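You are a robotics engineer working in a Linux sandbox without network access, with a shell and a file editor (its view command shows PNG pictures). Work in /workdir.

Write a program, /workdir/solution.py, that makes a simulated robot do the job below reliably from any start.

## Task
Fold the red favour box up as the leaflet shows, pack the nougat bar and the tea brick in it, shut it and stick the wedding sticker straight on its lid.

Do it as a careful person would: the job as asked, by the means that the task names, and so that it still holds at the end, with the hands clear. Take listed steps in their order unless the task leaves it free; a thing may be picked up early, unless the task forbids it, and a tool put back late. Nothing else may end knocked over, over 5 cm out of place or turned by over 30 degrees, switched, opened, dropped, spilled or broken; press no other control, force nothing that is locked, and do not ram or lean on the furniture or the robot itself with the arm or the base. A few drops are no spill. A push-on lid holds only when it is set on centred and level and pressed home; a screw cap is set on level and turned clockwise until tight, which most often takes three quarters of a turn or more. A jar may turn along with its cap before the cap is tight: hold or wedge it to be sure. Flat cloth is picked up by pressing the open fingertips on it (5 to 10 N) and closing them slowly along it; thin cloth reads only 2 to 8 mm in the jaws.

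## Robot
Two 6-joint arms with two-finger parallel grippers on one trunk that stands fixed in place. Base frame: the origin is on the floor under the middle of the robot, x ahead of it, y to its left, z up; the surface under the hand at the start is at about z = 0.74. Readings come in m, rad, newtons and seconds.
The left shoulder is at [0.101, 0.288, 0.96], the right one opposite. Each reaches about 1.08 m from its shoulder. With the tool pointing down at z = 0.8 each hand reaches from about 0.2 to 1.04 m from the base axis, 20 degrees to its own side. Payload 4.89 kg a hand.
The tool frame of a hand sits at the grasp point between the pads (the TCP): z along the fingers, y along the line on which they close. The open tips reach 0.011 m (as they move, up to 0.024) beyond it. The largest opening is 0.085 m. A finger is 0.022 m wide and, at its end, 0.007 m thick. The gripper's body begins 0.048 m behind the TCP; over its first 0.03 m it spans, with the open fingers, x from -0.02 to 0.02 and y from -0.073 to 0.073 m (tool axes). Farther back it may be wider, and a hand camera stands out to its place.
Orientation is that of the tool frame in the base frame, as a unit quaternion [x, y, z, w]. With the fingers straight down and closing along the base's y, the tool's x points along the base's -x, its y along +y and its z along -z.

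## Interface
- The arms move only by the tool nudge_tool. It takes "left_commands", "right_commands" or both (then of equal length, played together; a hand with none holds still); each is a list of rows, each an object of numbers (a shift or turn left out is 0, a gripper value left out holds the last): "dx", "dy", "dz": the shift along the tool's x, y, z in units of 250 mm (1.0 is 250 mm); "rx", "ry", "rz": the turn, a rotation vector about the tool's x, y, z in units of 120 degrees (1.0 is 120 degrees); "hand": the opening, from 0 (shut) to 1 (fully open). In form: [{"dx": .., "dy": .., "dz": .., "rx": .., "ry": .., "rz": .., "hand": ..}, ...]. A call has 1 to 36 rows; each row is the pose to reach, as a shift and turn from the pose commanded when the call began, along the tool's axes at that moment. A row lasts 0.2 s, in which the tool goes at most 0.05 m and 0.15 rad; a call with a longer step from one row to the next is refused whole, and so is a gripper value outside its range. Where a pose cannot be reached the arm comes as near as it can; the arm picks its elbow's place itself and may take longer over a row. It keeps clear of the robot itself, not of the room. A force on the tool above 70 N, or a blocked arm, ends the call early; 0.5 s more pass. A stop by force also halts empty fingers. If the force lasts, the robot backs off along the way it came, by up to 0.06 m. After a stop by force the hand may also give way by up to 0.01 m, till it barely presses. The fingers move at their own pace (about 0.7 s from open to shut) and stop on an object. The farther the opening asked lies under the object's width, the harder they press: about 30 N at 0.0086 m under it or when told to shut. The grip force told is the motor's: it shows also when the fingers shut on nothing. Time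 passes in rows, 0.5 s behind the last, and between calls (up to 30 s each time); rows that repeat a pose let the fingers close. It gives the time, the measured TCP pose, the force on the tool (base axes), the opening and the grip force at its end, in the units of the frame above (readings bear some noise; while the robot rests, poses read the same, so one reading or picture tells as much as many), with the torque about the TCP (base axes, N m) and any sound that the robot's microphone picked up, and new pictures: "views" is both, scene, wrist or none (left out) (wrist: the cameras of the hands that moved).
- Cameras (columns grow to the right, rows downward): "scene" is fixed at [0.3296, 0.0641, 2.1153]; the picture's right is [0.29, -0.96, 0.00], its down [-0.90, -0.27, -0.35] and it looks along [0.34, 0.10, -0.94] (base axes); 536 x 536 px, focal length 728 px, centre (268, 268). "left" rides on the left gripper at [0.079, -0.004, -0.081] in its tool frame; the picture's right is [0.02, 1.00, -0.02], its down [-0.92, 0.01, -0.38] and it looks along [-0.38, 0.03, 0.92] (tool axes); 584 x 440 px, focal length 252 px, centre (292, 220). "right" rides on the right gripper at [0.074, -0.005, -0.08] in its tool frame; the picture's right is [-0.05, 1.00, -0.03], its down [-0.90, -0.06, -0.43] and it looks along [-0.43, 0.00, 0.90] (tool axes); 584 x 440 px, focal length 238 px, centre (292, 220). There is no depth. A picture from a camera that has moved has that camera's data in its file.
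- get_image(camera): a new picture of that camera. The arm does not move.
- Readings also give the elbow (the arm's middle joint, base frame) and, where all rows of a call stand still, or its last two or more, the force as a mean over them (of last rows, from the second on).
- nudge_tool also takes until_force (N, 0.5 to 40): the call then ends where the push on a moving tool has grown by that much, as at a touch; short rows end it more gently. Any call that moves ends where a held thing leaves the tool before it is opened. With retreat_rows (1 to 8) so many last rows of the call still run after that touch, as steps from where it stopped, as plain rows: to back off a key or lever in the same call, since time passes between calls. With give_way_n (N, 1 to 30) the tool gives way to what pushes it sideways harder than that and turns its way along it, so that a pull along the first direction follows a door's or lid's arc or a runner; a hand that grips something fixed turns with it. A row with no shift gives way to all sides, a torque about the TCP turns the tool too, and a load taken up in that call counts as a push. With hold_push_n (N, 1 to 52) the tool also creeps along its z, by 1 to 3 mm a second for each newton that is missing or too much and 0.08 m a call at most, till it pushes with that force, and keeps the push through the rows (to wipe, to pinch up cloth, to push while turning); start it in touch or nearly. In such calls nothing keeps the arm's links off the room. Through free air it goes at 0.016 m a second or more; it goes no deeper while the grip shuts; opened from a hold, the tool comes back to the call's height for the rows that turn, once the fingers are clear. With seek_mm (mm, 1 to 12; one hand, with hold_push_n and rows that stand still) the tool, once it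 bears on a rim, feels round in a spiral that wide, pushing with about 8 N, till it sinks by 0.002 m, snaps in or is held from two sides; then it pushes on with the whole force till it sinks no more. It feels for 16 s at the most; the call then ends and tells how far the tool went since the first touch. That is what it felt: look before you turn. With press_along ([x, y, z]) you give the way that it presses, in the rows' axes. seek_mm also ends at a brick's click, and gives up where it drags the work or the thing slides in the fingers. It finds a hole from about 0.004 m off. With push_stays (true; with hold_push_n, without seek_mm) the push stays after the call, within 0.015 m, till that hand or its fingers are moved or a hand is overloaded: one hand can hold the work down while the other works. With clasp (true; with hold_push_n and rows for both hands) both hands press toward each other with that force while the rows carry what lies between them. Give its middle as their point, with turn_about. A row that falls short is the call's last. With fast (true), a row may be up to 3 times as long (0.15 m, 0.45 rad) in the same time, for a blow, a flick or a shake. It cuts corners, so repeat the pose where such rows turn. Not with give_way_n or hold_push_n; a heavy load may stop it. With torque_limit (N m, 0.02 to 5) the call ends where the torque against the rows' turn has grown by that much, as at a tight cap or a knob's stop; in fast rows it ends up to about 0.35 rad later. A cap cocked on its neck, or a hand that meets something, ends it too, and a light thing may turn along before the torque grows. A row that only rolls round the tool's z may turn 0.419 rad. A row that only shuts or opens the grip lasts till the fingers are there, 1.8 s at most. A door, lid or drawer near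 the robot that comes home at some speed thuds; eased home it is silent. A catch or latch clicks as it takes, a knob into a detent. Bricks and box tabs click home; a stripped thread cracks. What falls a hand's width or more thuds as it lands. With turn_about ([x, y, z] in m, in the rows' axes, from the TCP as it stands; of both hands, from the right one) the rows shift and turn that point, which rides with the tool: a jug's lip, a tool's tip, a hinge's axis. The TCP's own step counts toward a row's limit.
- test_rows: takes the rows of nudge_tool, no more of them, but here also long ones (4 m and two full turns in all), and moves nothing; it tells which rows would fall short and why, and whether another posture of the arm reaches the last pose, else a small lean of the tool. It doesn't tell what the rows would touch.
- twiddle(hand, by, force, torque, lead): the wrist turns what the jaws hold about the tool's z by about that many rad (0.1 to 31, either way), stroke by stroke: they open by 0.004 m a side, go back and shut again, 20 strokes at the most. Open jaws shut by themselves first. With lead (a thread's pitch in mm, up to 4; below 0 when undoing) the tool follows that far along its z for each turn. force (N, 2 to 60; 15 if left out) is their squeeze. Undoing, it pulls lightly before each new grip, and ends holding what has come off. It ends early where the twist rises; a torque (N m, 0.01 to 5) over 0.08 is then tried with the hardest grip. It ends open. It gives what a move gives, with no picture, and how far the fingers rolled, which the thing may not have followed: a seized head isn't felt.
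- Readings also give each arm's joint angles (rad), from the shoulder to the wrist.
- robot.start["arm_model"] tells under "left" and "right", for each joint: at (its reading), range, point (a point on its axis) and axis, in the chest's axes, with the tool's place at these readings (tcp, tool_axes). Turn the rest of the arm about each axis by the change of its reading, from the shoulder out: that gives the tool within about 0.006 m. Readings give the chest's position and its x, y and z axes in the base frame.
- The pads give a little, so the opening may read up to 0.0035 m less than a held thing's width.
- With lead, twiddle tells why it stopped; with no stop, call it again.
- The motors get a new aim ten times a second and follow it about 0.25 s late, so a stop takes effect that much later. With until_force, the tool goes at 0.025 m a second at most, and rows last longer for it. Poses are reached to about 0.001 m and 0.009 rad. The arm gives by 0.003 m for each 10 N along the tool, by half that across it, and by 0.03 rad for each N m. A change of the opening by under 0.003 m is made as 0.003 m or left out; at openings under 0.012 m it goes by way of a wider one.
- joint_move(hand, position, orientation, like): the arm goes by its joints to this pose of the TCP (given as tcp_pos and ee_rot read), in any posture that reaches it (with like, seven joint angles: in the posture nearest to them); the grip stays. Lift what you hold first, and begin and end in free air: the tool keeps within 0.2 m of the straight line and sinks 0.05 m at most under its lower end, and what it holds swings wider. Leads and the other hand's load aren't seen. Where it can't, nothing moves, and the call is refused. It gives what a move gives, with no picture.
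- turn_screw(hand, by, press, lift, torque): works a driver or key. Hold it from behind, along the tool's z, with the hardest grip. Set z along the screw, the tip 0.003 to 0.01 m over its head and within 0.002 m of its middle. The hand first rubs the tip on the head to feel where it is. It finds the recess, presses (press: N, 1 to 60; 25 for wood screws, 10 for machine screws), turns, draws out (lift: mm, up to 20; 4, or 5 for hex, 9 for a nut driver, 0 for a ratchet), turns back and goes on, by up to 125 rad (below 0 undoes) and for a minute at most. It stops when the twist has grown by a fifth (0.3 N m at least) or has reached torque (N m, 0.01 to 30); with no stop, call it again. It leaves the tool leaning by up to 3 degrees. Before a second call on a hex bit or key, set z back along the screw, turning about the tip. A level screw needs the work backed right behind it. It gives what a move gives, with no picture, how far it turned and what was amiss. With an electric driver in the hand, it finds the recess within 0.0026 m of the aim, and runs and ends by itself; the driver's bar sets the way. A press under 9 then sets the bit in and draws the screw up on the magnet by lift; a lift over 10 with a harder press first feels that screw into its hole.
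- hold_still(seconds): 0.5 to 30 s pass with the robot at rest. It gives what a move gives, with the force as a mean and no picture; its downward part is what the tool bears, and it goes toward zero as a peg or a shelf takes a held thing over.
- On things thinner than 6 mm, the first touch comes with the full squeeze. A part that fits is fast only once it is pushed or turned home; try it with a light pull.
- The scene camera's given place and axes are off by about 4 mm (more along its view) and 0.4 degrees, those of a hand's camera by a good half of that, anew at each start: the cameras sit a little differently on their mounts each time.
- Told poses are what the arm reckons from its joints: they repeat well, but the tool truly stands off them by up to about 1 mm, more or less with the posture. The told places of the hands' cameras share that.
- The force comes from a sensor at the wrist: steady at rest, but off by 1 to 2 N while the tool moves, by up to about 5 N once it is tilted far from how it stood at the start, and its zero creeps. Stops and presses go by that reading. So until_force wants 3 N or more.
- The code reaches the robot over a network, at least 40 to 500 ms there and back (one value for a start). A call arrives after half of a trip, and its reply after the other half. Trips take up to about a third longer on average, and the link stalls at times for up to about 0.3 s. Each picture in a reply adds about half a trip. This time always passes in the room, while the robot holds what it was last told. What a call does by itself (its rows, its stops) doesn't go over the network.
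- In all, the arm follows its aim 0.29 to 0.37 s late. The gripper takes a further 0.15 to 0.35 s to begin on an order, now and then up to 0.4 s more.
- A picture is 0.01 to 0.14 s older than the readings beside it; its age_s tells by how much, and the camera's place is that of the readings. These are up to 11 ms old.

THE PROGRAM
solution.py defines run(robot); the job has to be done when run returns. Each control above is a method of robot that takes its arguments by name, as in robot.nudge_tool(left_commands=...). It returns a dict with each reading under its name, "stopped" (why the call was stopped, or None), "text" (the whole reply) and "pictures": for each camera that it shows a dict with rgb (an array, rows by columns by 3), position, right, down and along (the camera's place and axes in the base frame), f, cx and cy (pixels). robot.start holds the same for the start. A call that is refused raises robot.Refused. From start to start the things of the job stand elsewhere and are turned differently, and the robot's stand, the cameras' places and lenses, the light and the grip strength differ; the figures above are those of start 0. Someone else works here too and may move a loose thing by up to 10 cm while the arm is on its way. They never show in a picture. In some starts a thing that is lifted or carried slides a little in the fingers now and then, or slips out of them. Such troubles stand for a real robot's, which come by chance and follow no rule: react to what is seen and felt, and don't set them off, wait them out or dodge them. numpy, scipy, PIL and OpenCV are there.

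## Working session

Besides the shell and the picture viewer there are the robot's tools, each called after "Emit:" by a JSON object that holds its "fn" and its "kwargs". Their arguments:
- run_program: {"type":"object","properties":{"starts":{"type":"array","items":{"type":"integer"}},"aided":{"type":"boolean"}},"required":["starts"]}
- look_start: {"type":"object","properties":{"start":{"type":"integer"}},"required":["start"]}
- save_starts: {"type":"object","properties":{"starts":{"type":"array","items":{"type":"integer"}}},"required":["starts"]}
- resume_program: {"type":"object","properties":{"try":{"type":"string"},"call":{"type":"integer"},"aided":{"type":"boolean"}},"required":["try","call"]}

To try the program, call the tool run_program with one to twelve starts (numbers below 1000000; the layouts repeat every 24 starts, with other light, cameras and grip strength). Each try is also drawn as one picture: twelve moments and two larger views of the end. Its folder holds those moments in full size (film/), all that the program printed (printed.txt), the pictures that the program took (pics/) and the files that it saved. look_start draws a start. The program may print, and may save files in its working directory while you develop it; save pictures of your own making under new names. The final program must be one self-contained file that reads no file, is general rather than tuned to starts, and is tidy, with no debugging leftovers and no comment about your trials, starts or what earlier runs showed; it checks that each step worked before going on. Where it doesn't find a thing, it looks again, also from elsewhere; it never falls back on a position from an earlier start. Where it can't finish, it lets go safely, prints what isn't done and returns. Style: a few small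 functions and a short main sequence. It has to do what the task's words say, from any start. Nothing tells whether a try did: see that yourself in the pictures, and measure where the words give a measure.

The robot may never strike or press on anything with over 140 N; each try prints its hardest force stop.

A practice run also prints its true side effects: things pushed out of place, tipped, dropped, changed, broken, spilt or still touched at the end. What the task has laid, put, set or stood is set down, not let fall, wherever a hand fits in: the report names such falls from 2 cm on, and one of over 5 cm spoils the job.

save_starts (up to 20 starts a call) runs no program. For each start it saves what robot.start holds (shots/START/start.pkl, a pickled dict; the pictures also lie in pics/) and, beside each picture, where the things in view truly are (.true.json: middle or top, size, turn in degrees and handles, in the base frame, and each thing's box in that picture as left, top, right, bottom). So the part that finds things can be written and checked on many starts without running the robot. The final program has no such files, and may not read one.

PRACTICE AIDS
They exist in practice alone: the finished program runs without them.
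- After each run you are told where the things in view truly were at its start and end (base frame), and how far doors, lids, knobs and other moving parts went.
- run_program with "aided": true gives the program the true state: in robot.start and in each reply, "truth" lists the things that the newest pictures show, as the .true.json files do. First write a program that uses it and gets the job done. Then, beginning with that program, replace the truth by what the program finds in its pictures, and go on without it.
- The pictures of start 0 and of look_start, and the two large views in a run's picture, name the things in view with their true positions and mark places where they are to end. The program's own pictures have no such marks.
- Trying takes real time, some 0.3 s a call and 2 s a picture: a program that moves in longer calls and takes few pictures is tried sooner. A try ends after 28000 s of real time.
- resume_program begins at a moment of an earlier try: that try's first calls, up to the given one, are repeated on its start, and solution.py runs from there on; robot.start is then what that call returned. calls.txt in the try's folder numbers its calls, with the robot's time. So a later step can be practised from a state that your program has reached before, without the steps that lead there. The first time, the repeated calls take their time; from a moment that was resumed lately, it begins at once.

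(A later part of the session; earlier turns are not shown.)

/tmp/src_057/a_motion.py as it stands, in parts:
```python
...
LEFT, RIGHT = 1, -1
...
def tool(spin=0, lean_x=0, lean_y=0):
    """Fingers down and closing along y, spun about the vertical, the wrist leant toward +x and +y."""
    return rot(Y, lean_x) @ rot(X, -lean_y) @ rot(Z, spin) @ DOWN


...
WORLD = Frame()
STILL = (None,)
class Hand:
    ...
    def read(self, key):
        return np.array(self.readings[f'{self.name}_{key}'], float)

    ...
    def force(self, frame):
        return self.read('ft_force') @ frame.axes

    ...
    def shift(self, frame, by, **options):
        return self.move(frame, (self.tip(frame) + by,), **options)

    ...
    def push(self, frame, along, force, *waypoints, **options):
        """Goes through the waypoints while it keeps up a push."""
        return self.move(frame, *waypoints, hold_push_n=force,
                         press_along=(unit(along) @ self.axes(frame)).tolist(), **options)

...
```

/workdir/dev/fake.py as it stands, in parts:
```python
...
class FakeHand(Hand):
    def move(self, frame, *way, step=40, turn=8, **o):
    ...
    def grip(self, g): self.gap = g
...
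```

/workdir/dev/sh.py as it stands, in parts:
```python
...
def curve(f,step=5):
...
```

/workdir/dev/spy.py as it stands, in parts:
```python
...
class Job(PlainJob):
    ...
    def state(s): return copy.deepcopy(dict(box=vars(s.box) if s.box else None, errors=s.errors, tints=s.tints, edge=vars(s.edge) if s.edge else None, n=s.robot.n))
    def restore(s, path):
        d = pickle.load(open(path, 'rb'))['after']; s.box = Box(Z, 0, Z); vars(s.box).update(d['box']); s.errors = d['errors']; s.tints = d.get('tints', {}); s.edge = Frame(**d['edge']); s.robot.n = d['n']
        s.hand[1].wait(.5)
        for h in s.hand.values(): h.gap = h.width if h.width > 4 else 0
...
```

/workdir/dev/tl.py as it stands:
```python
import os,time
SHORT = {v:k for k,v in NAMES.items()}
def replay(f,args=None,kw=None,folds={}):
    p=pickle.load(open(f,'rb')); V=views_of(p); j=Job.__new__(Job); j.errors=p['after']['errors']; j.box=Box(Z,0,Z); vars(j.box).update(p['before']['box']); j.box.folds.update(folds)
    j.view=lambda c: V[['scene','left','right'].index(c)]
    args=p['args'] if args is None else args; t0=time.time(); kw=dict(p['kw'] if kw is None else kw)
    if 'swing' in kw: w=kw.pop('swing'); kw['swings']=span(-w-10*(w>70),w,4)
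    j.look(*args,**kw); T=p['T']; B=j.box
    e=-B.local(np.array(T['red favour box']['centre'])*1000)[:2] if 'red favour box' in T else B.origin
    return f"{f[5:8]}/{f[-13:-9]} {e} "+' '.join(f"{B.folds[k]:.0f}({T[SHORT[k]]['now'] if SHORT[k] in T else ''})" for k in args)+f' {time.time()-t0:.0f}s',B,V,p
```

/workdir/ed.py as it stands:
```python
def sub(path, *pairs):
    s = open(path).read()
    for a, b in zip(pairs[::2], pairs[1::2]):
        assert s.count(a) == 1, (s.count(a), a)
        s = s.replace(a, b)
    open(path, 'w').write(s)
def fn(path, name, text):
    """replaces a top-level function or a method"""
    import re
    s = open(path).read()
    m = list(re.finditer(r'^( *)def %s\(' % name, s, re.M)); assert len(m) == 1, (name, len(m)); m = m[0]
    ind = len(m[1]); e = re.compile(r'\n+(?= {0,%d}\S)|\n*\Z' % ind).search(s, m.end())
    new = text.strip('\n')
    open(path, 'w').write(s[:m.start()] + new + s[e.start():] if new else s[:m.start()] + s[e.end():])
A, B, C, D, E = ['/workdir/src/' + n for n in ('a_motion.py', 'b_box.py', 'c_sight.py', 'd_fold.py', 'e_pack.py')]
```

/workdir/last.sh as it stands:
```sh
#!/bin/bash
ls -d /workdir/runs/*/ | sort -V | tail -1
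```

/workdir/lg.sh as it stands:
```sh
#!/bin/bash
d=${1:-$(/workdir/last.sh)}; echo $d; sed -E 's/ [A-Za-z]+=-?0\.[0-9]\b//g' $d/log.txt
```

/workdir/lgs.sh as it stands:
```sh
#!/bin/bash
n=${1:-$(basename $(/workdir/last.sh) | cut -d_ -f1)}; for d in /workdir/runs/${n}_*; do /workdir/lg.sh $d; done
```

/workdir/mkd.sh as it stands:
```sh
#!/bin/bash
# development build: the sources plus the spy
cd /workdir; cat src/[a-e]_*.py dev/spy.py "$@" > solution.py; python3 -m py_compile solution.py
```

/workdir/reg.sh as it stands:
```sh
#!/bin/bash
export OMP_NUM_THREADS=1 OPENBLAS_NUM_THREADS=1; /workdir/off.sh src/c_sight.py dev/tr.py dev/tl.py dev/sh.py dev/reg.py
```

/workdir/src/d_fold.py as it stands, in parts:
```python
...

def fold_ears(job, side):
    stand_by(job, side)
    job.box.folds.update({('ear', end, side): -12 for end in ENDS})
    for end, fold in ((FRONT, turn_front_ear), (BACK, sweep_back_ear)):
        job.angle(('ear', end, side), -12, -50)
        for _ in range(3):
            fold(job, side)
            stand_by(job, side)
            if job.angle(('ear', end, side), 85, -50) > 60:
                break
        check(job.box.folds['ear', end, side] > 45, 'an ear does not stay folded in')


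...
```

View /workdir/v/a.png

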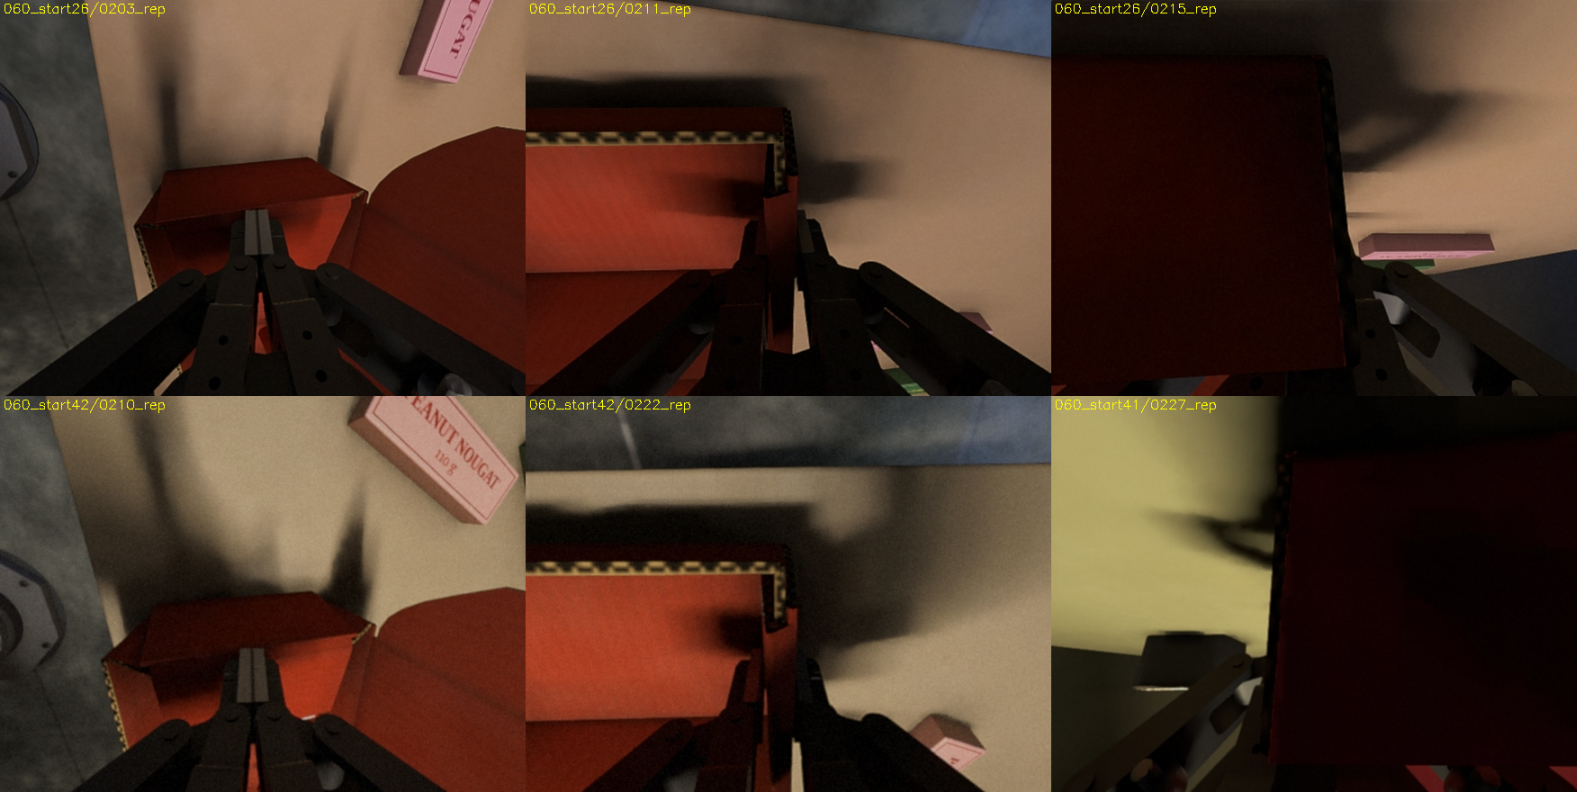

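```bash
cd /workdir && for s in 24 25 26 27 30 35 41 42; do echo -n "$s: "; sed '/pressed/,$d' runs/060_start$s/log.txt | grep -oE '(overfold_wall|fold_ears|\b[FB]=[0-9()]+)' | tr '\n' ' ' | sed 's/overfold_wall/O/g; s/fold_ears/e/g'; echo; done; for s in 26 42 27; do grep -E 'roll_inner|press_tabs' runs/060_start$s/trace.txt | sed 's/roll_inner_wall://; s/press_tabs_home:/p/' | tr '\n' ';'; echo; echo; done;  grep -h 'overfold' runs/060_start26/trace.txt | sed 's/overfold_wall://' | tr '\n' ';'
```

```text
24: F=44(44) F=89(89) B=53 O B=83(83) O F=87(87) e e e e e e e e 
25: F=43(44) F=89(88) B=52 O B=82(81) O F=88(88) e e e e e e e e 
26: F=44(44) F=89(88) B=52 O B=82(82) O F=88(88) e e e e e e e e F=81 
27: F=43(44) F=89(88) B=53 O B=83(83) O F=87(87) e e e e e e e e 
30: F=44(45) F=90(90) B=52 O B=82(81) O F=88(87) e e e e e e e e 
35: F=44(43) F=89(88) B=54 O B=89(88) O F=88(88) e e e e e e e e B=82 
41: F=45(46) F=90(89) B=50 O B=81(80) O F=88(88) e e e e e e e e 
42: F=43(44) F=89(89) B=54 O B=86(85) O F=84(84) e e e e e e e e e F=70 B=79 
#205 1155 l:-4,154,90.6 f1,-1,-1 g54.7 ;#206 1156 l:3,82,23.3 f-0,-1,3 g36.0 ;#207 1159 l:3,86,16.6 f-0,0,2 g29.5 ;#208 1160 l:3,95,19.5 f0,-1,0 g14.0 L;#209 1160 l:3,94,23.5 f-1,-2,-0 g10.8 ;#212 p1171 l:29,94,35.9 f-1,-5,1 g10.8 ;#213 p1172 l:29,94,20.2 f-3,-0,50 g10.8 ;#216 p1171 l:30,94,21.4 f2,-1,24 g10.8 ;#217 p1172 l:30,94,21.4 f-1,2,50 g10.8 ;#220 p1171 l:31,94,22.3 f3,-2,25 g11.5 ;#221 p1172 l:30,94,21.1 f2,0,49 g11.5 ;

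#212 1155 l:-3,141,85.2 f-2,1,-2 g55.1 ;#213 1156 l:4,75,26.9 f-1,-2,7 g39.6 ;#214 1159 l:4,77,23.3 f-2,-8,21 g34.7 ;#215 1160 l:4,83,17.8 f2,-22,13 g27.7 ;#216 1160 l:4,84,17.1 f2,-19,7 g26.1 ;#219 1159 l:3,85,16.6 f5,-16,7 g24.8 ;#220 1160 l:2,92,18.5 f-0,-9,-1 g12.9 ;#223 1159 l:3,88,16.7 f-1,-0,-1 g20.1 ;#224 1160 l:4,90,24.1 f-0,3,-2 g11.9 ;#227 1159 l:4,85,18.8 f1,7,4 g22.1 ;#228 1160 l:2,89,21.3 f1,7,-2 g12.5 ;

#216 1155 l:-4,151,88.7 f-0,3,-2 g55.4 ;#217 1156 l:3,81,23.6 f1,1,2 g36.7 L;#218 1156 l:3,81,23.6 f0,1,1 g36.7 ;#219 1159 l:3,84,17.1 f1,1,3 g29.6 L;#220 1159 l:3,84,16.5 f2,2,3 g30.0 ;#221 1160 l:3,94,20.7 f1,1,-0 g9.7 L;#222 1160 l:3,93,23.5 f0,1,-0 g10.1 ;#225 p1171 l:27,93,34.3 f-0,-1,-1 g10.1 ;#226 p1172 l:27,93,16.7 f0,2,49 g10.5 ;#229 p1177 l:27,94,16.3 f1,2,37 g10.5 ;#230 p1178 l:26,94,17.0 f1,-0,2 g24.2 ;#231 p1179 l:26,94,15.8 f3,2,51 g24.2 ;#234 p1181 l:-4,94,53.8 f1,2,0 g24.2 ;

#76 990 l:24,36,38.3 f8,1,9 g0.0 ;#77 993 l:22,36,35.0 f2,1,13 g0.0 ;#78 993 l:22,35,32.2 f1,2,14 g0.0 ;#79 993 l:22,35,31.4 f1,1,12 g0.0 ;#80 993 l:22,35,31.1 f1,-1,12 g0.0 ;#81 993 l:22,35,31.2 f1,-1,10 g0.0 ;#82 994 l:90,81,46.8 f1,-1,-2 g0.0 ;#88 990 l:-22,35,38.1 f-7,1,9 g0.0 ;#89 993 l:-19,35,34.8 f-3,0,12 g0.0 ;#90 993 l:-18,35,33.6 f1,1,13 g0.0 ;#91 993 l:-18,35,32.3 f-0,1,13 g0.0 ;#92 993 l:-18,35,31.8 f0,1,12 g0.0 ;#93 993 l:-18,35,31.4 f0,1,11 g0.0 ;#94 994 l:-27,70,109.2 f-0,-0,0 g0.0 ;
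```

```bash
cd /workdir && python3 - <<'E'
from ed import *
sub('dev/spy.py',"    def restore(s, path):\n","""    def resume(s, *paths):
        tip = s.hand[1].tip(WORLD) + s.hand[-1].tip(WORLD)
        s.restore(min(('/workdir/runs/' + p for p in paths), key=lambda p: np.linalg.norm(sum(h[0] for h in pickle.load(open(p, 'rb'))['hands'].values()) - tip)))
    def restore(s, path):
""")
E
cat > dev/x.py <<'E'


def main(robot):
    job = Job(robot); job.resume('060_start26/0211_rep.pkl', '060_start41/0223_rep.pkl', '060_start42/0218_rep.pkl'); job.TOL = 1.5
    box = job.box; side = LEFT if ('outer', LEFT) in box.folds else RIGHT; hand = job.hand[side]
    rep = lambda t: job.rep(t + ' %.1f/%.0f' % (hand.width, hand.read('grasp_force')), 's' + hand.name[0], [side])
    rep('start')
    if hand.width > 14:
        hand.move(box, ((3, side * (box.L / 2 - 3.5), 19), None, 0), *[STILL] * 5, step=1); rep('hard')
    hand.move(box, ((box.W / 2 - 26, hand.tip(box)[1] + .15 * hand.force(box)[1], box.H - 34), tool(0, -40), 15), step=3, turn=4)
    hand.push(box, -Z, 50, *[STILL] * 15, push_stays=True); rep('loose')
    for gap in (6, 0):
        hand.grip(20); hand.shift(box, 5 * Z)
        hand.grip(gap); rep('clamp')
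        hand.push(box, -Z, 50, *[STILL] * 15, push_stays=True); rep('palm')
        if hand.clicks >= 2: break
    hand.grip(24)
    hand.push(box, -Z, 50, *[STILL] * 15, push_stays=True); rep('open')
    hand.grip(36); rep('off')
    hand.shift(box, 60 * Z - 30 * X); rep('up')
E
./mkd.sh dev/x.py
```

```text
(no output)
```

Emit:
{"fn": "resume_program", "kwargs": {"try": "060_start26", "call": 211, "aided": true}}

```text
start 26: the program ran to its end; ended at 568 s after 33 calls; force stops 0; side effects: fav box right inner is still touched; picture: runs/061_start26/film.png
truly, at the start (base frame, m): red favour box middle [0.723, -0.143, 0.732], turned -99.0 degrees; nougat bar middle [0.924, 0.124, 0.74], turned -104.0 degrees; red favour box inside top [0.727, -0.144, 0.733], turned -99.0 degrees; tea brick middle [1.065, 0.115, 0.74], turned -87.0 degrees; wedding sticker middle [0.832, -0.452, 0.805], turned -100.0 degrees; red favour box right wall top middle [0.697, -0.309, 0.732], turned to 0.0 degrees (shut 90.0, open 0.0); red favour box right inner wall middle [0.692, -0.344, 0.732], turned to 0.0 degrees (shut 90.0, open 0.0); red favour box right front ear middle [0.618, -0.248, 0.732], turned to -0.0 degrees (shut 90.0, open 0.0); red favour box right outer wall middle [0.703, -0.273, 0.732], turned to -0.0 degrees (shut 90.0, open 0.0); red favour box left inner wall middle [0.754, 0.057, 0.732], turned to 0.0 degrees (shut 90.0, open 0.0); red favour box right back ear middle [0.79, -0.275, 0.732], turned to 0.0 degrees (shut 90.0, open 0.0); red favour box left front ear middle [0.656, -0.012, 0.732], turned to -0.0 degrees (shut 90.0, open 0.0); red favour box left wall top middle [0.749, 0.022, 0.732], turned to 0.0 degrees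 (shut 90.0, open 0.0); red favour box front wall middle [0.636, -0.13, 0.732], turned to -0.0 degrees (shut 90.0, open 0.0); red favour box left outer wall middle [0.743, -0.014, 0.732], turned to -0.0 degrees (shut 90.0, open 0.0); red favour box back wall middle [0.811, -0.157, 0.732], turned to -0.0 degrees (shut 90.0, open 0.0)
truly, at the end (base frame, m): red favour box middle [0.741, -0.086, 0.732], turned -93.0 degrees; nougat bar middle [0.924, 0.124, 0.74], turned -104.0 degrees; red favour box inside top [0.745, -0.086, 0.734], turned -93.0 degrees; tea brick middle [1.065, 0.115, 0.74], turned -87.0 degrees; wedding sticker middle [0.832, -0.452, 0.805], turned -100.0 degrees; red favour box left wall top middle [0.746, 0.009, 0.797], turned to 93.4 degrees (shut 90.0, open 0.0); red favour box right inner wall middle [0.728, -0.288, 0.732], turned to 0.5 degrees (shut 90.0, open 0.0); red favour box right wall top middle [0.73, -0.253, 0.732], turned to -0.2 degrees (shut 90.0, open 0.0); red favour box left inner wall middle [0.746, 0.005, 0.765], turned to 86.0 degrees (shut 90.0, open 0.0); red favour box left outer wall middle [0.747, 0.012, 0.765], turned to 89.6 degrees (shut 90.0, open 0.0); red favour box left front ear middle [0.714, 0.011, 0.764], turned to 89.5 degrees (shut 90.0, open 0.0); red favour box right outer wall middle [0.733, -0.217, 0.732], turned to -0.4 degrees (shut 90.0, open 0.0); red favour box left lid wing middle [0.806, 0.022, 0.852], turned to 1.1 degrees (shut 90.0, open 0.0); red favour box right front ear middle [0.702, -0.184, 0.764], turned to 78.3 degrees (shut 90.0, open 0.0); red favour box right back ear middle [0.767, -0.183, 0.764], turned to 89.0 degrees (shut 90.0, open 0.0); red favour box front wall middle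 [0.684, -0.083, 0.765], turned to 87.9 degrees (shut 90.0, open 0.0)
truly, parts that move: red favour box right wall top turns from 90 (shut) to 0 (open) degrees: 0 at the start, -0.5 to 0.8 on the way, -0.2 at the end; red favour box right inner wall turns from 90 (shut) to 0 (open) degrees: 0 at the start, 0 to 1 on the way, 0.5 at the end; red favour box right front ear turns from 90 (shut) to 0 (open) degrees: -0 at the start, -27.8 to 137.7 on the way, 78.3 at the end; red favour box right outer wall turns from 90 (shut) to 0 (open) degrees: -0 at the start, -1.9 to 0.1 on the way, -0.4 at the end; red favour box left inner wall turns from 90 (shut) to 0 (open) degrees: 0 at the start, 0 to 116.1 on the way, 86 at the end; red favour box right back ear turns from 90 (shut) to 0 (open) degrees: 0 at the start, -27.9 to 152.2 on the way, 89 at the end; red favour box left front ear turns from 90 (shut) to 0 (open) degrees: -0 at the start, -27.8 to 136.4 on the way, 89.5 at the end; red favour box left wall top turns from 90 (shut) to 0 (open) degrees: 0 at the start, -3.3 to 93.9 on the way, 93.4 at the end
```

Emit:
{"fn": "resume_program", "kwargs": {"try": "060_start42", "call": 218, "aided": true}}

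```text
start 42: the program ran to its end; ended at 570 s after 37 calls; force stops 0; side effects: fav box left inner is still touched; fav box right inner is still touched; picture: runs/062_start42/film.png
truly, at the start (base frame, m): red favour box middle [0.739, 0.118, 0.742], turned -98.0 degrees; nougat bar middle [0.9, 0.279, 0.75], turned -34.0 degrees; red favour box inside top [0.744, 0.118, 0.743], turned -98.0 degrees; tea brick middle [1.047, 0.233, 0.75], turned 124.0 degrees; wedding sticker middle [0.794, -0.247, 0.815], turned -132.0 degrees; red favour box left inner wall middle [0.763, 0.302, 0.742], turned to 0.0 degrees (shut 90.0, open 0.0); red favour box left front ear middle [0.67, 0.243, 0.742], turned to -0.0 degrees (shut 90.0, open 0.0); red favour box left wall top middle [0.759, 0.271, 0.742], turned to 0.0 degrees (shut 90.0, open 0.0); red favour box right front ear middle [0.64, 0.016, 0.742], turned to -0.0 degrees (shut 90.0, open 0.0); red favour box right inner wall middle [0.715, -0.065, 0.742], turned to 0.0 degrees (shut 90.0, open 0.0); red favour box left outer wall middle [0.755, 0.239, 0.742], turned to -0.0 degrees (shut 90.0, open 0.0); red favour box right wall top middle [0.719, -0.034, 0.742], turned to 0.0 degrees (shut 90.0, open 0.0); red favour box right outer wall middle [0.723, -0.002, 0.742], turned to -0.0 degrees (shut 90.0, open 0.0); red favour box left back ear middle [0.838, 0.221, 0.742], turned to 0.0 degrees (shut 90.0, open 0.0); red favour box front wall middle [0.654, 0.13, 0.742], turned to -0.0 degrees (shut 90.0, open 0.0); label feeder middle [0.827, -0.277, 0.778], turned -132.0 degrees
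truly, at the end (base frame, m): red favour box middle [0.743, 0.105, 0.742], turned -99.0 degrees; nougat bar middle [0.9, 0.279, 0.75], turned -33.0 degrees; red favour box inside top [0.747, 0.105, 0.744], turned -99.0 degrees; tea brick middle [1.047, 0.233, 0.75], turned 124.0 degrees; wedding sticker middle [0.794, -0.247, 0.815], turned -132.0 degrees; red favour box right inner wall middle [0.713, -0.077, 0.742], turned to 0.2 degrees (shut 90.0, open 0.0); red favour box left wall top middle [0.758, 0.198, 0.802], turned to 47.7 degrees (shut 90.0, open 0.0); red favour box right wall top middle [0.718, -0.046, 0.742], turned to -0.1 degrees (shut 90.0, open 0.0); red favour box left front ear middle [0.722, 0.2, 0.772], turned to 88.8 degrees (shut 90.0, open 0.0); red favour box left inner wall middle [0.754, 0.177, 0.784], turned to 92.3 degrees (shut 90.0, open 0.0); red favour box left outer wall middle [0.758, 0.199, 0.771], turned to 86.3 degrees (shut 90.0, open 0.0); red favour box right outer wall middle [0.723, -0.015, 0.742], turned to -0.1 degrees (shut 90.0, open 0.0); red favour box front wall middle [0.683, 0.115, 0.77], turned to 82.6 degrees (shut 90.0, open 0.0); red favour box right back ear middle [0.764, 0.01, 0.772], turned to 86.7 degrees (shut 90.0, open 0.0); red favour box right front ear middle [0.693, 0.025, 0.772], turned to 93.6 degrees (shut 90.0, open 0.0); red favour box left lid wing middle [0.83, 0.195, 0.854], turned to 1.3 degrees (shut 90.0, open 0.0)
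truly, parts that move: red favour box left inner wall turns from 90 (shut) to 0 (open) degrees: 0 at the start, 0 to 121.4 on the way, 92.3 at the end; red favour box left front ear turns from 90 (shut) to 0 (open) degrees: -0 at the start, -13.4 to 138.4 on the way, 88.8 at the end; red favour box left wall top turns from 90 (shut) to 0 (open) degrees: 0 at the start, -2.9 to 72.1 on the way, 47.7 at the end; red favour box right front ear turns from 90 (shut) to 0 (open) degrees: -0 at the start, -13.4 to 161.3 on the way, 93.6 at the end; red favour box right inner wall turns from 90 (shut) to 0 (open) degrees: 0 at the start, 0 to 0.8 on the way, 0.2 at the end; red favour box left outer wall turns from 90 (shut) to 0 (open) degrees: -0 at the start, -0.1 to 96.9 on the way, 86.3 at the end; red favour box right wall top turns from 90 (shut) to 0 (open) degrees: 0 at the start, -0.3 to 0.4 on the way, -0.1 at the end; red favour box right outer wall turns from 90 (shut) to 0 (open) degrees: -0 at the start, -1.3 to 0.2 on the way, -0.1 at the end
```

```bash
cd /workdir && ./lgs.sh 061; ./lgs.sh 062; ./reg.sh <<'E'
im=curve('runs/060_start42/0139_look.pkl',16); cv2.imwrite('v/a.png',im)
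E
```

```text
/workdir/runs/061_start26
 #214 start 10.8/1 3,94,24 f-1,-2,0 g11 box 0,-0,6/-0/2 Lbe=90 Lfe=90 Li=116 Lo=90 Lt=63 Rbe=89 Rfe=78
 #218 loose 15.1/0 29,93,20 f-3,-1,50 g15 Li=105 Lt=70
 #223 clamp 13.1/16 29,93,20 f1,-4,41 g13 Li=107
 #226 palm 12.4/17 29,93,20 f-1,0,50 g12 
 #231 clamp 10.8/31 29,94,20 f2,-1,41 g11 Li=109
 #234 palm 9.5/30 29,95,20 f1,1,51 g10 Li=106 Lt=74 Ro=-2
  #235 main:1646 heard: click, click
 #238 open 24.5/0 29,93,18 f-1,-0,50 g24 Li=89 Lt=92 Ro=-0
 #241 off 36.4/0 28,93,19 f0,-2,50 g36 Li=86 Lt=94
 #244 up 36.4/0 -3,94,53 f2,-1,2 g36 box -4,0,1/1/0 
DONE 74
/workdir/runs/062_start42
 #221 start 24.1/18 3,86,16 f3,-15,5 g24 box 1,3,-0/-0/0 B=78 F=76 Lbe=90 Lfe=89 Li=115 Lo=90 Lt=47 Rbe=87
 #225 hard 17.5/14 3,89,18 f-1,-1,-2 g18 box 1,4,2/0/1 F=79 Li=117 Lt=53
 #229 loose 18.5/4 30,90,12 f-7,3,48 g18 box 15,2,-0/-4/0 F=82 Li=110 Lt=65 Rfe=94
 #234 clamp 20.1/15 30,89,12 f-6,0,37 g20 box 15,2,-0/-4/0 Li=102 Lt=71
 #237 palm 16.8/19 30,88,11 f-4,1,46 g17 box 15,2,-0/-4/0 Lbe=92 Lfe=92 Li=104
 #242 clamp 15.8/21 30,88,12 f-7,1,40 g16 box 15,2,-0/-4/0 
 #245 palm 13.9/21 30,88,12 f-3,3,50 g14 box 15,2,-0/-4/0 Li=106 Lt=69
 #249 open 24.1/0 30,90,12 f-7,4,50 g24 box 15,2,-0/-5/0 Lfe=90
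 #252 off 36.0/0 30,90,12 f-2,4,48 g36 box 15,2,-0/-5/0 
 #255 up 36.3/0 -2,89,46 f-1,-0,-3 g36 box 9,2,-0/-2/0 Lbe=89 Li=92 Lo=86 Lt=48
DONE 97
runs/060_start42/0139_look.pkl ('ear', -1, -1) front wall:82>79(84.3) back wall:78>78(84.9) right front :85>85(78.6)
[[ -1  15  31  47  63  79  95 111 127 143 159 175]
 [  8  -1  -4  -5  -4   0  -7  -9  -8 -10 -10  -2]
 [ 23  12   7   6   5   0   1   4   5   1   2  -1]
 [  1  -4  -6  -7  -6   0  -7 -10  -9 -11 -11  -2]
 [-22  -2   0   0   0   0   0   0   0   0   0   0]
 [-20  -1   0   0   0   0   0   0   0   0   0   0]]
```

View /workdir/v/a.png

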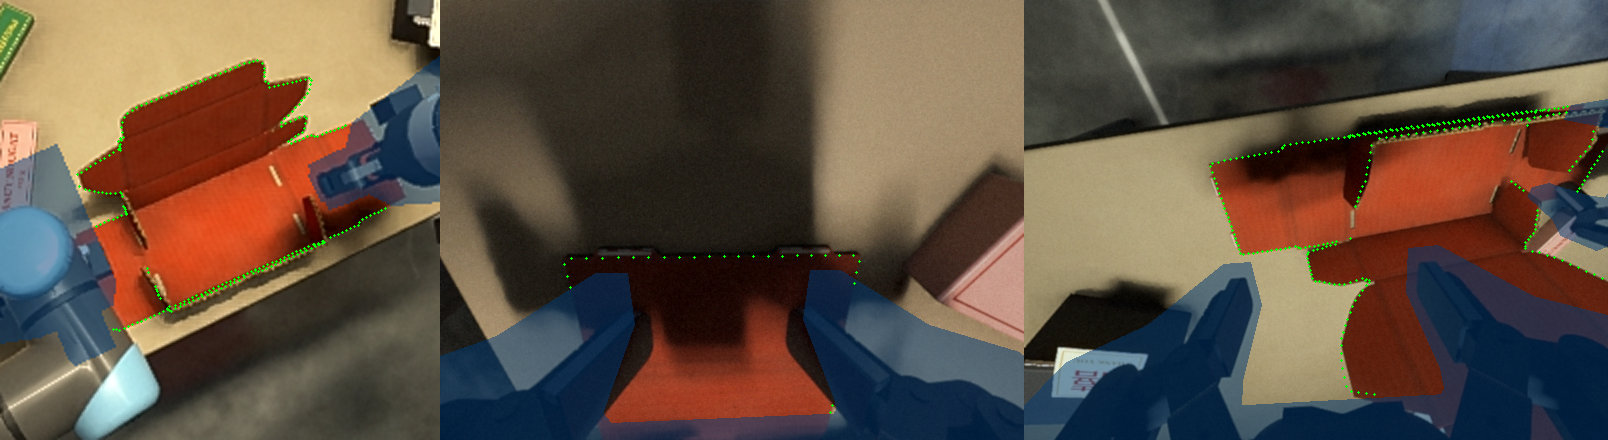

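```bash
cd /workdir; ls; wc -l src/*.py dev/*.py; cat src/a_motion.py
```

```text
__pycache__
ang.py
aud.sh
dev
ed.py
last.sh
lg.sh
lgs.sh
mk.sh
mkd.sh
mkt.sh
mont.py
off.sh
pics
reg.sh
runs
shots
side.py
solution.py
src
start0
tab.py
v
   211 src/a_motion.py
    86 src/b_box.py
   482 src/c_sight.py
   536 src/d_fold.py
   182 src/e_pack.py
    34 dev/boxf.py
    66 dev/col.py
    51 dev/dbg.py
    29 dev/e1.py
    26 dev/e2.py
    11 dev/e3.py
    28 dev/e4.py
    12 dev/e5.py
     9 dev/ears.py
   112 dev/f1.py
    77 dev/f2.py
    30 dev/f3.py
    63 dev/f4.py
    66 dev/f5.py
    91 dev/fake.py
    12 dev/k1.py
    24 dev/kin.py
    68 dev/lib0.py
     6 dev/main.py
    14 dev/reg.py
    36 dev/sh.py
   132 dev/spy.py
    31 dev/t.py
    19 dev/t2.py
    16 dev/tb.py
    10 dev/tl.py
    21 dev/tr.py
    20 dev/x.py
    22 dev/x1.py
  2633 total
"""Folds the red favour box, packs the two bars, shuts the lid and puts the sticker on.

Lengths are in mm and angles in degrees. The box frame has its origin on the table under the
middle of the box's floor, x toward the lid, y to the left. A side is +1 (left) or -1 (right).
"""
import re

import cv2
import numpy as np
from scipy.spatial.transform import Rotation

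X, Y, Z = np.eye(3)
LEFT, RIGHT = 1, -1
TOUCHED, LOST = 'as much as was asked', 'left the tool'
DOWN = np.diag([-1.0, 1.0, -1.0])


class Trouble(Exception):
    """A step did not work and cannot be put right."""


def check(worked, complaint):
    if not worked:
        raise Trouble(complaint)


def unit(v):
    return np.asarray(v, float) / np.linalg.norm(v)


def rot(axis, degrees):
    return Rotation.from_rotvec(unit(axis) * np.radians(degrees)).as_matrix()


def sin(degrees):
    return np.sin(np.radians(degrees))


def cos(degrees):
    return np.cos(np.radians(degrees))


def span(first, last, step):
    return np.linspace(first, last, int(np.ceil(abs(last - first) / step)) + 1)


def tool(spin=0, lean_x=0, lean_y=0):
    """Fingers down and closing along y, spun about the vertical, the wrist leant toward +x and +y."""
    return rot(Y, lean_x) @ rot(X, -lean_y) @ rot(Z, spin) @ DOWN


def tip_reach(gap):
    """How far the fingertips stand beyond the TCP at this opening."""
    return np.sqrt(57.5 ** 2 - (gap / 2 - 5.5) ** 2) - 33


class Frame:
    def __init__(self, origin=(0, 0, 0), yaw=0.0):
        self.origin, self.yaw = np.array(origin, float), yaw

    @property
    def axes(self):
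        return rot(Z, self.yaw)

    def world(self, point):
        return self.origin + np.asarray(point, float) @ self.axes.T

    def local(self, point):
        return (np.asarray(point, float) - self.origin) @ self.axes


WORLD = Frame()
STILL = (None,)


class Hand:
    """One arm. A waypoint is (point between the fingertips, tool axes, opening), in a frame."""

    def __init__(self, robot, side, readings):
        self.robot, self.side, self.readings = robot, side, readings
        self.name = 'left' if side == LEFT else 'right'
        self.gap, self.clicks = self.width, 0
        self.shoulder = np.add(readings['chest position'], robot.start['arm_model'][self.name]['point'][0]) * 1000

    def read(self, key):
        return np.array(self.readings[f'{self.name}_{key}'], float)

    @property
    def pose(self):
        return self.read('tcp_pos') * 1000, Rotation.from_quat(self.read('ee_rot')).as_matrix()

    @property
    def width(self):
        return float(self.read('gripper_width')) * 1000

    def tip(self, frame):
        place, axes = self.pose
        return frame.local(place + axes[:, 2] * tip_reach(self.gap))

    def axes(self, frame):
        return frame.axes.T @ self.pose[1]

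    def force(self, frame):
        return self.read('ft_force') @ frame.axes

    def parts(self):
        """The corners of blocks that hold the fingers, the hand's camera and its wrist, in the base frame."""
        def block(*slices):
            return tip + np.array([(x, y, -back) for back, xs, ys in slices for x in xs for y in ys]) @ axes.T

        tip, axes, half = self.tip(WORLD), self.axes(WORLD), self.width / 2
        for sign in (1, -1):
            slices = [(back, (-wide, wide), (sign * inner, sign * outer)) for back, wide, inner, outer in (
                (-3, 14, half - 3, half + 11), (36, 17, half - 3, half + 23), (52, 22, half - 6, half + 34), (85, 23, 0, 74))]
            yield from (block(*pair) for pair in zip(slices, slices[1:]))
        yield block((66, (-23, 23), (-40, 40)), (105, (-40, 40), (-45, 45)), (330, (-60, 60), (-60, 60)))

    def slack(self, frame, tip, axes):
        """How much farther the arm could stretch with its shut fingertips in this pose."""
        along = frame.axes @ axes[:, 2]
        wrist = frame.world(tip) - 266 * along - self.shoulder
        distance = np.hypot(*wrist[:2])
        bearing = np.arctan2(wrist[1], wrist[0]) + self.side * np.arcsin(134 / distance)
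        link = unit([-along[2], along[0] * np.cos(bearing) + along[1] * np.sin(bearing)])
        return 817 - np.linalg.norm([np.sqrt(distance ** 2 - 134 ** 2), wrist[2]] - 100 * link)

    def within_reach(self, frame, tip, axes):
        """These tool axes, with the wrist leant toward the shoulder as far as the reach needs."""
        about = np.cross(tip - frame.local(self.shoulder), Z)
        for lean in np.arange(0, 40, .5):
            if self.slack(frame, tip, rot(about, lean) @ axes) > 8:
                return rot(about, lean) @ axes
        raise Trouble(f'the {self.name} hand cannot reach')

    def nudge(self, rows, **options):
        reply = self.robot.nudge_tool(**{self.name + '_commands': rows}, **options)
        self.readings.update(reply)
        self.clicks += ''.join(re.findall('heard:.*', reply['text'])).count('click')
        if 'out of reach' in reply['text']:
            raise Trouble(f'the {self.name} hand cannot reach')
        if reply['stopped'] and not any(words in reply['stopped'] for words in (TOUCHED, LOST)):
            raise Trouble(f"the {self.name} hand was {reply['stopped']}")
        return reply

    def plan(self, frame, waypoints, step, turn):
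        """Cuts the way through the waypoints into TCP poses one row apart."""
        tip, axes, gap = self.tip(frame), self.axes(frame), self.gap
        poses = []
        for waypoint in waypoints:
            to_tip, to_axes, to_gap = (old if new is None else new for old, new in
                                       zip((tip, axes, gap), (*waypoint, None, None)))
            to_axes = self.within_reach(frame, to_tip, to_axes)
            shift, swing = np.subtract(to_tip, tip), Rotation.from_matrix(axes.T @ to_axes).as_rotvec()
            count = int(np.ceil(max(np.linalg.norm(shift) / step, np.degrees(np.linalg.norm(swing)) / turn, 1)))
            for part in np.arange(1, count + 1) / count:
                now = frame.axes @ axes @ Rotation.from_rotvec(swing * part).as_matrix()
                opening = gap + (to_gap - gap) * part
                poses.append((frame.world(tip + shift * part) - now[:, 2] * tip_reach(opening), now, opening))
            tip, axes, gap = np.array(to_tip, float), to_axes, to_gap
        return poses

    def row(self, start, place, axes, gap):
        change = [*(place - start[0]) @ start[1] / 250,
                  *Rotation.from_matrix(start[1].T @ axes).as_rotvec(degrees=True) / 120]
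        row = dict(zip(('dx', 'dy', 'dz', 'rx', 'ry', 'rz'), map(float, change)))
        if gap != self.gap:
            row['hand'], self.gap = float(np.clip(gap / 85, 0, 1)), gap
        return row

    def move(self, frame, *waypoints, step=40, turn=8, **options):
        """Goes through the waypoints; only a touch that was asked for ends the way early."""
        poses, start = self.plan(frame, waypoints, step, turn), self.pose
        while poses:
            batch = poses[:36]
            stopped = self.nudge([self.row(start, *pose) for pose in batch], **options)['stopped']
            if not stopped:
                poses, start = poses[36:], batch[-1]
            elif TOUCHED in stopped:
                return True
            else:
                poses, start = poses[int(re.search(r'row (\d+)', stopped)[1]) - 1:], self.pose
                self.gap = self.width
        return False

    def shift(self, frame, by, **options):
        return self.move(frame, (self.tip(frame) + by,), **options)

    def grip(self, gap):
        self.gap = gap
        self.nudge([{'hand': gap / 85}])
        return self.width

    def touch(self, frame, by, force=3):
        """Moves by at most this much; tells whether something was met."""
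        return self.shift(frame, by, step=2.5, until_force=force)

    def push(self, frame, along, force, *waypoints, **options):
        """Goes through the waypoints while it keeps up a push."""
        return self.move(frame, *waypoints, hold_push_n=force,
                         press_along=(unit(along) @ self.axes(frame)).tolist(), **options)

    def press(self, force, sideways=0 * Z):
        """Presses down, with just this share of the force to a side, until the hand is next moved."""
        self.push(WORLD, sideways - Z, force, *[STILL] * 5, push_stays=True)
        for _ in range(2):
            drag = self.force(WORLD) * [1, 1, 0] + force * sideways
            if np.linalg.norm(drag) > 3.5:
                self.push(WORLD, sideways - Z, force, (self.tip(WORLD) + .17 * drag,), STILL, STILL, push_stays=True)

    def wait(self, seconds):
        self.readings.update(self.robot.hold_still(seconds=seconds))
```

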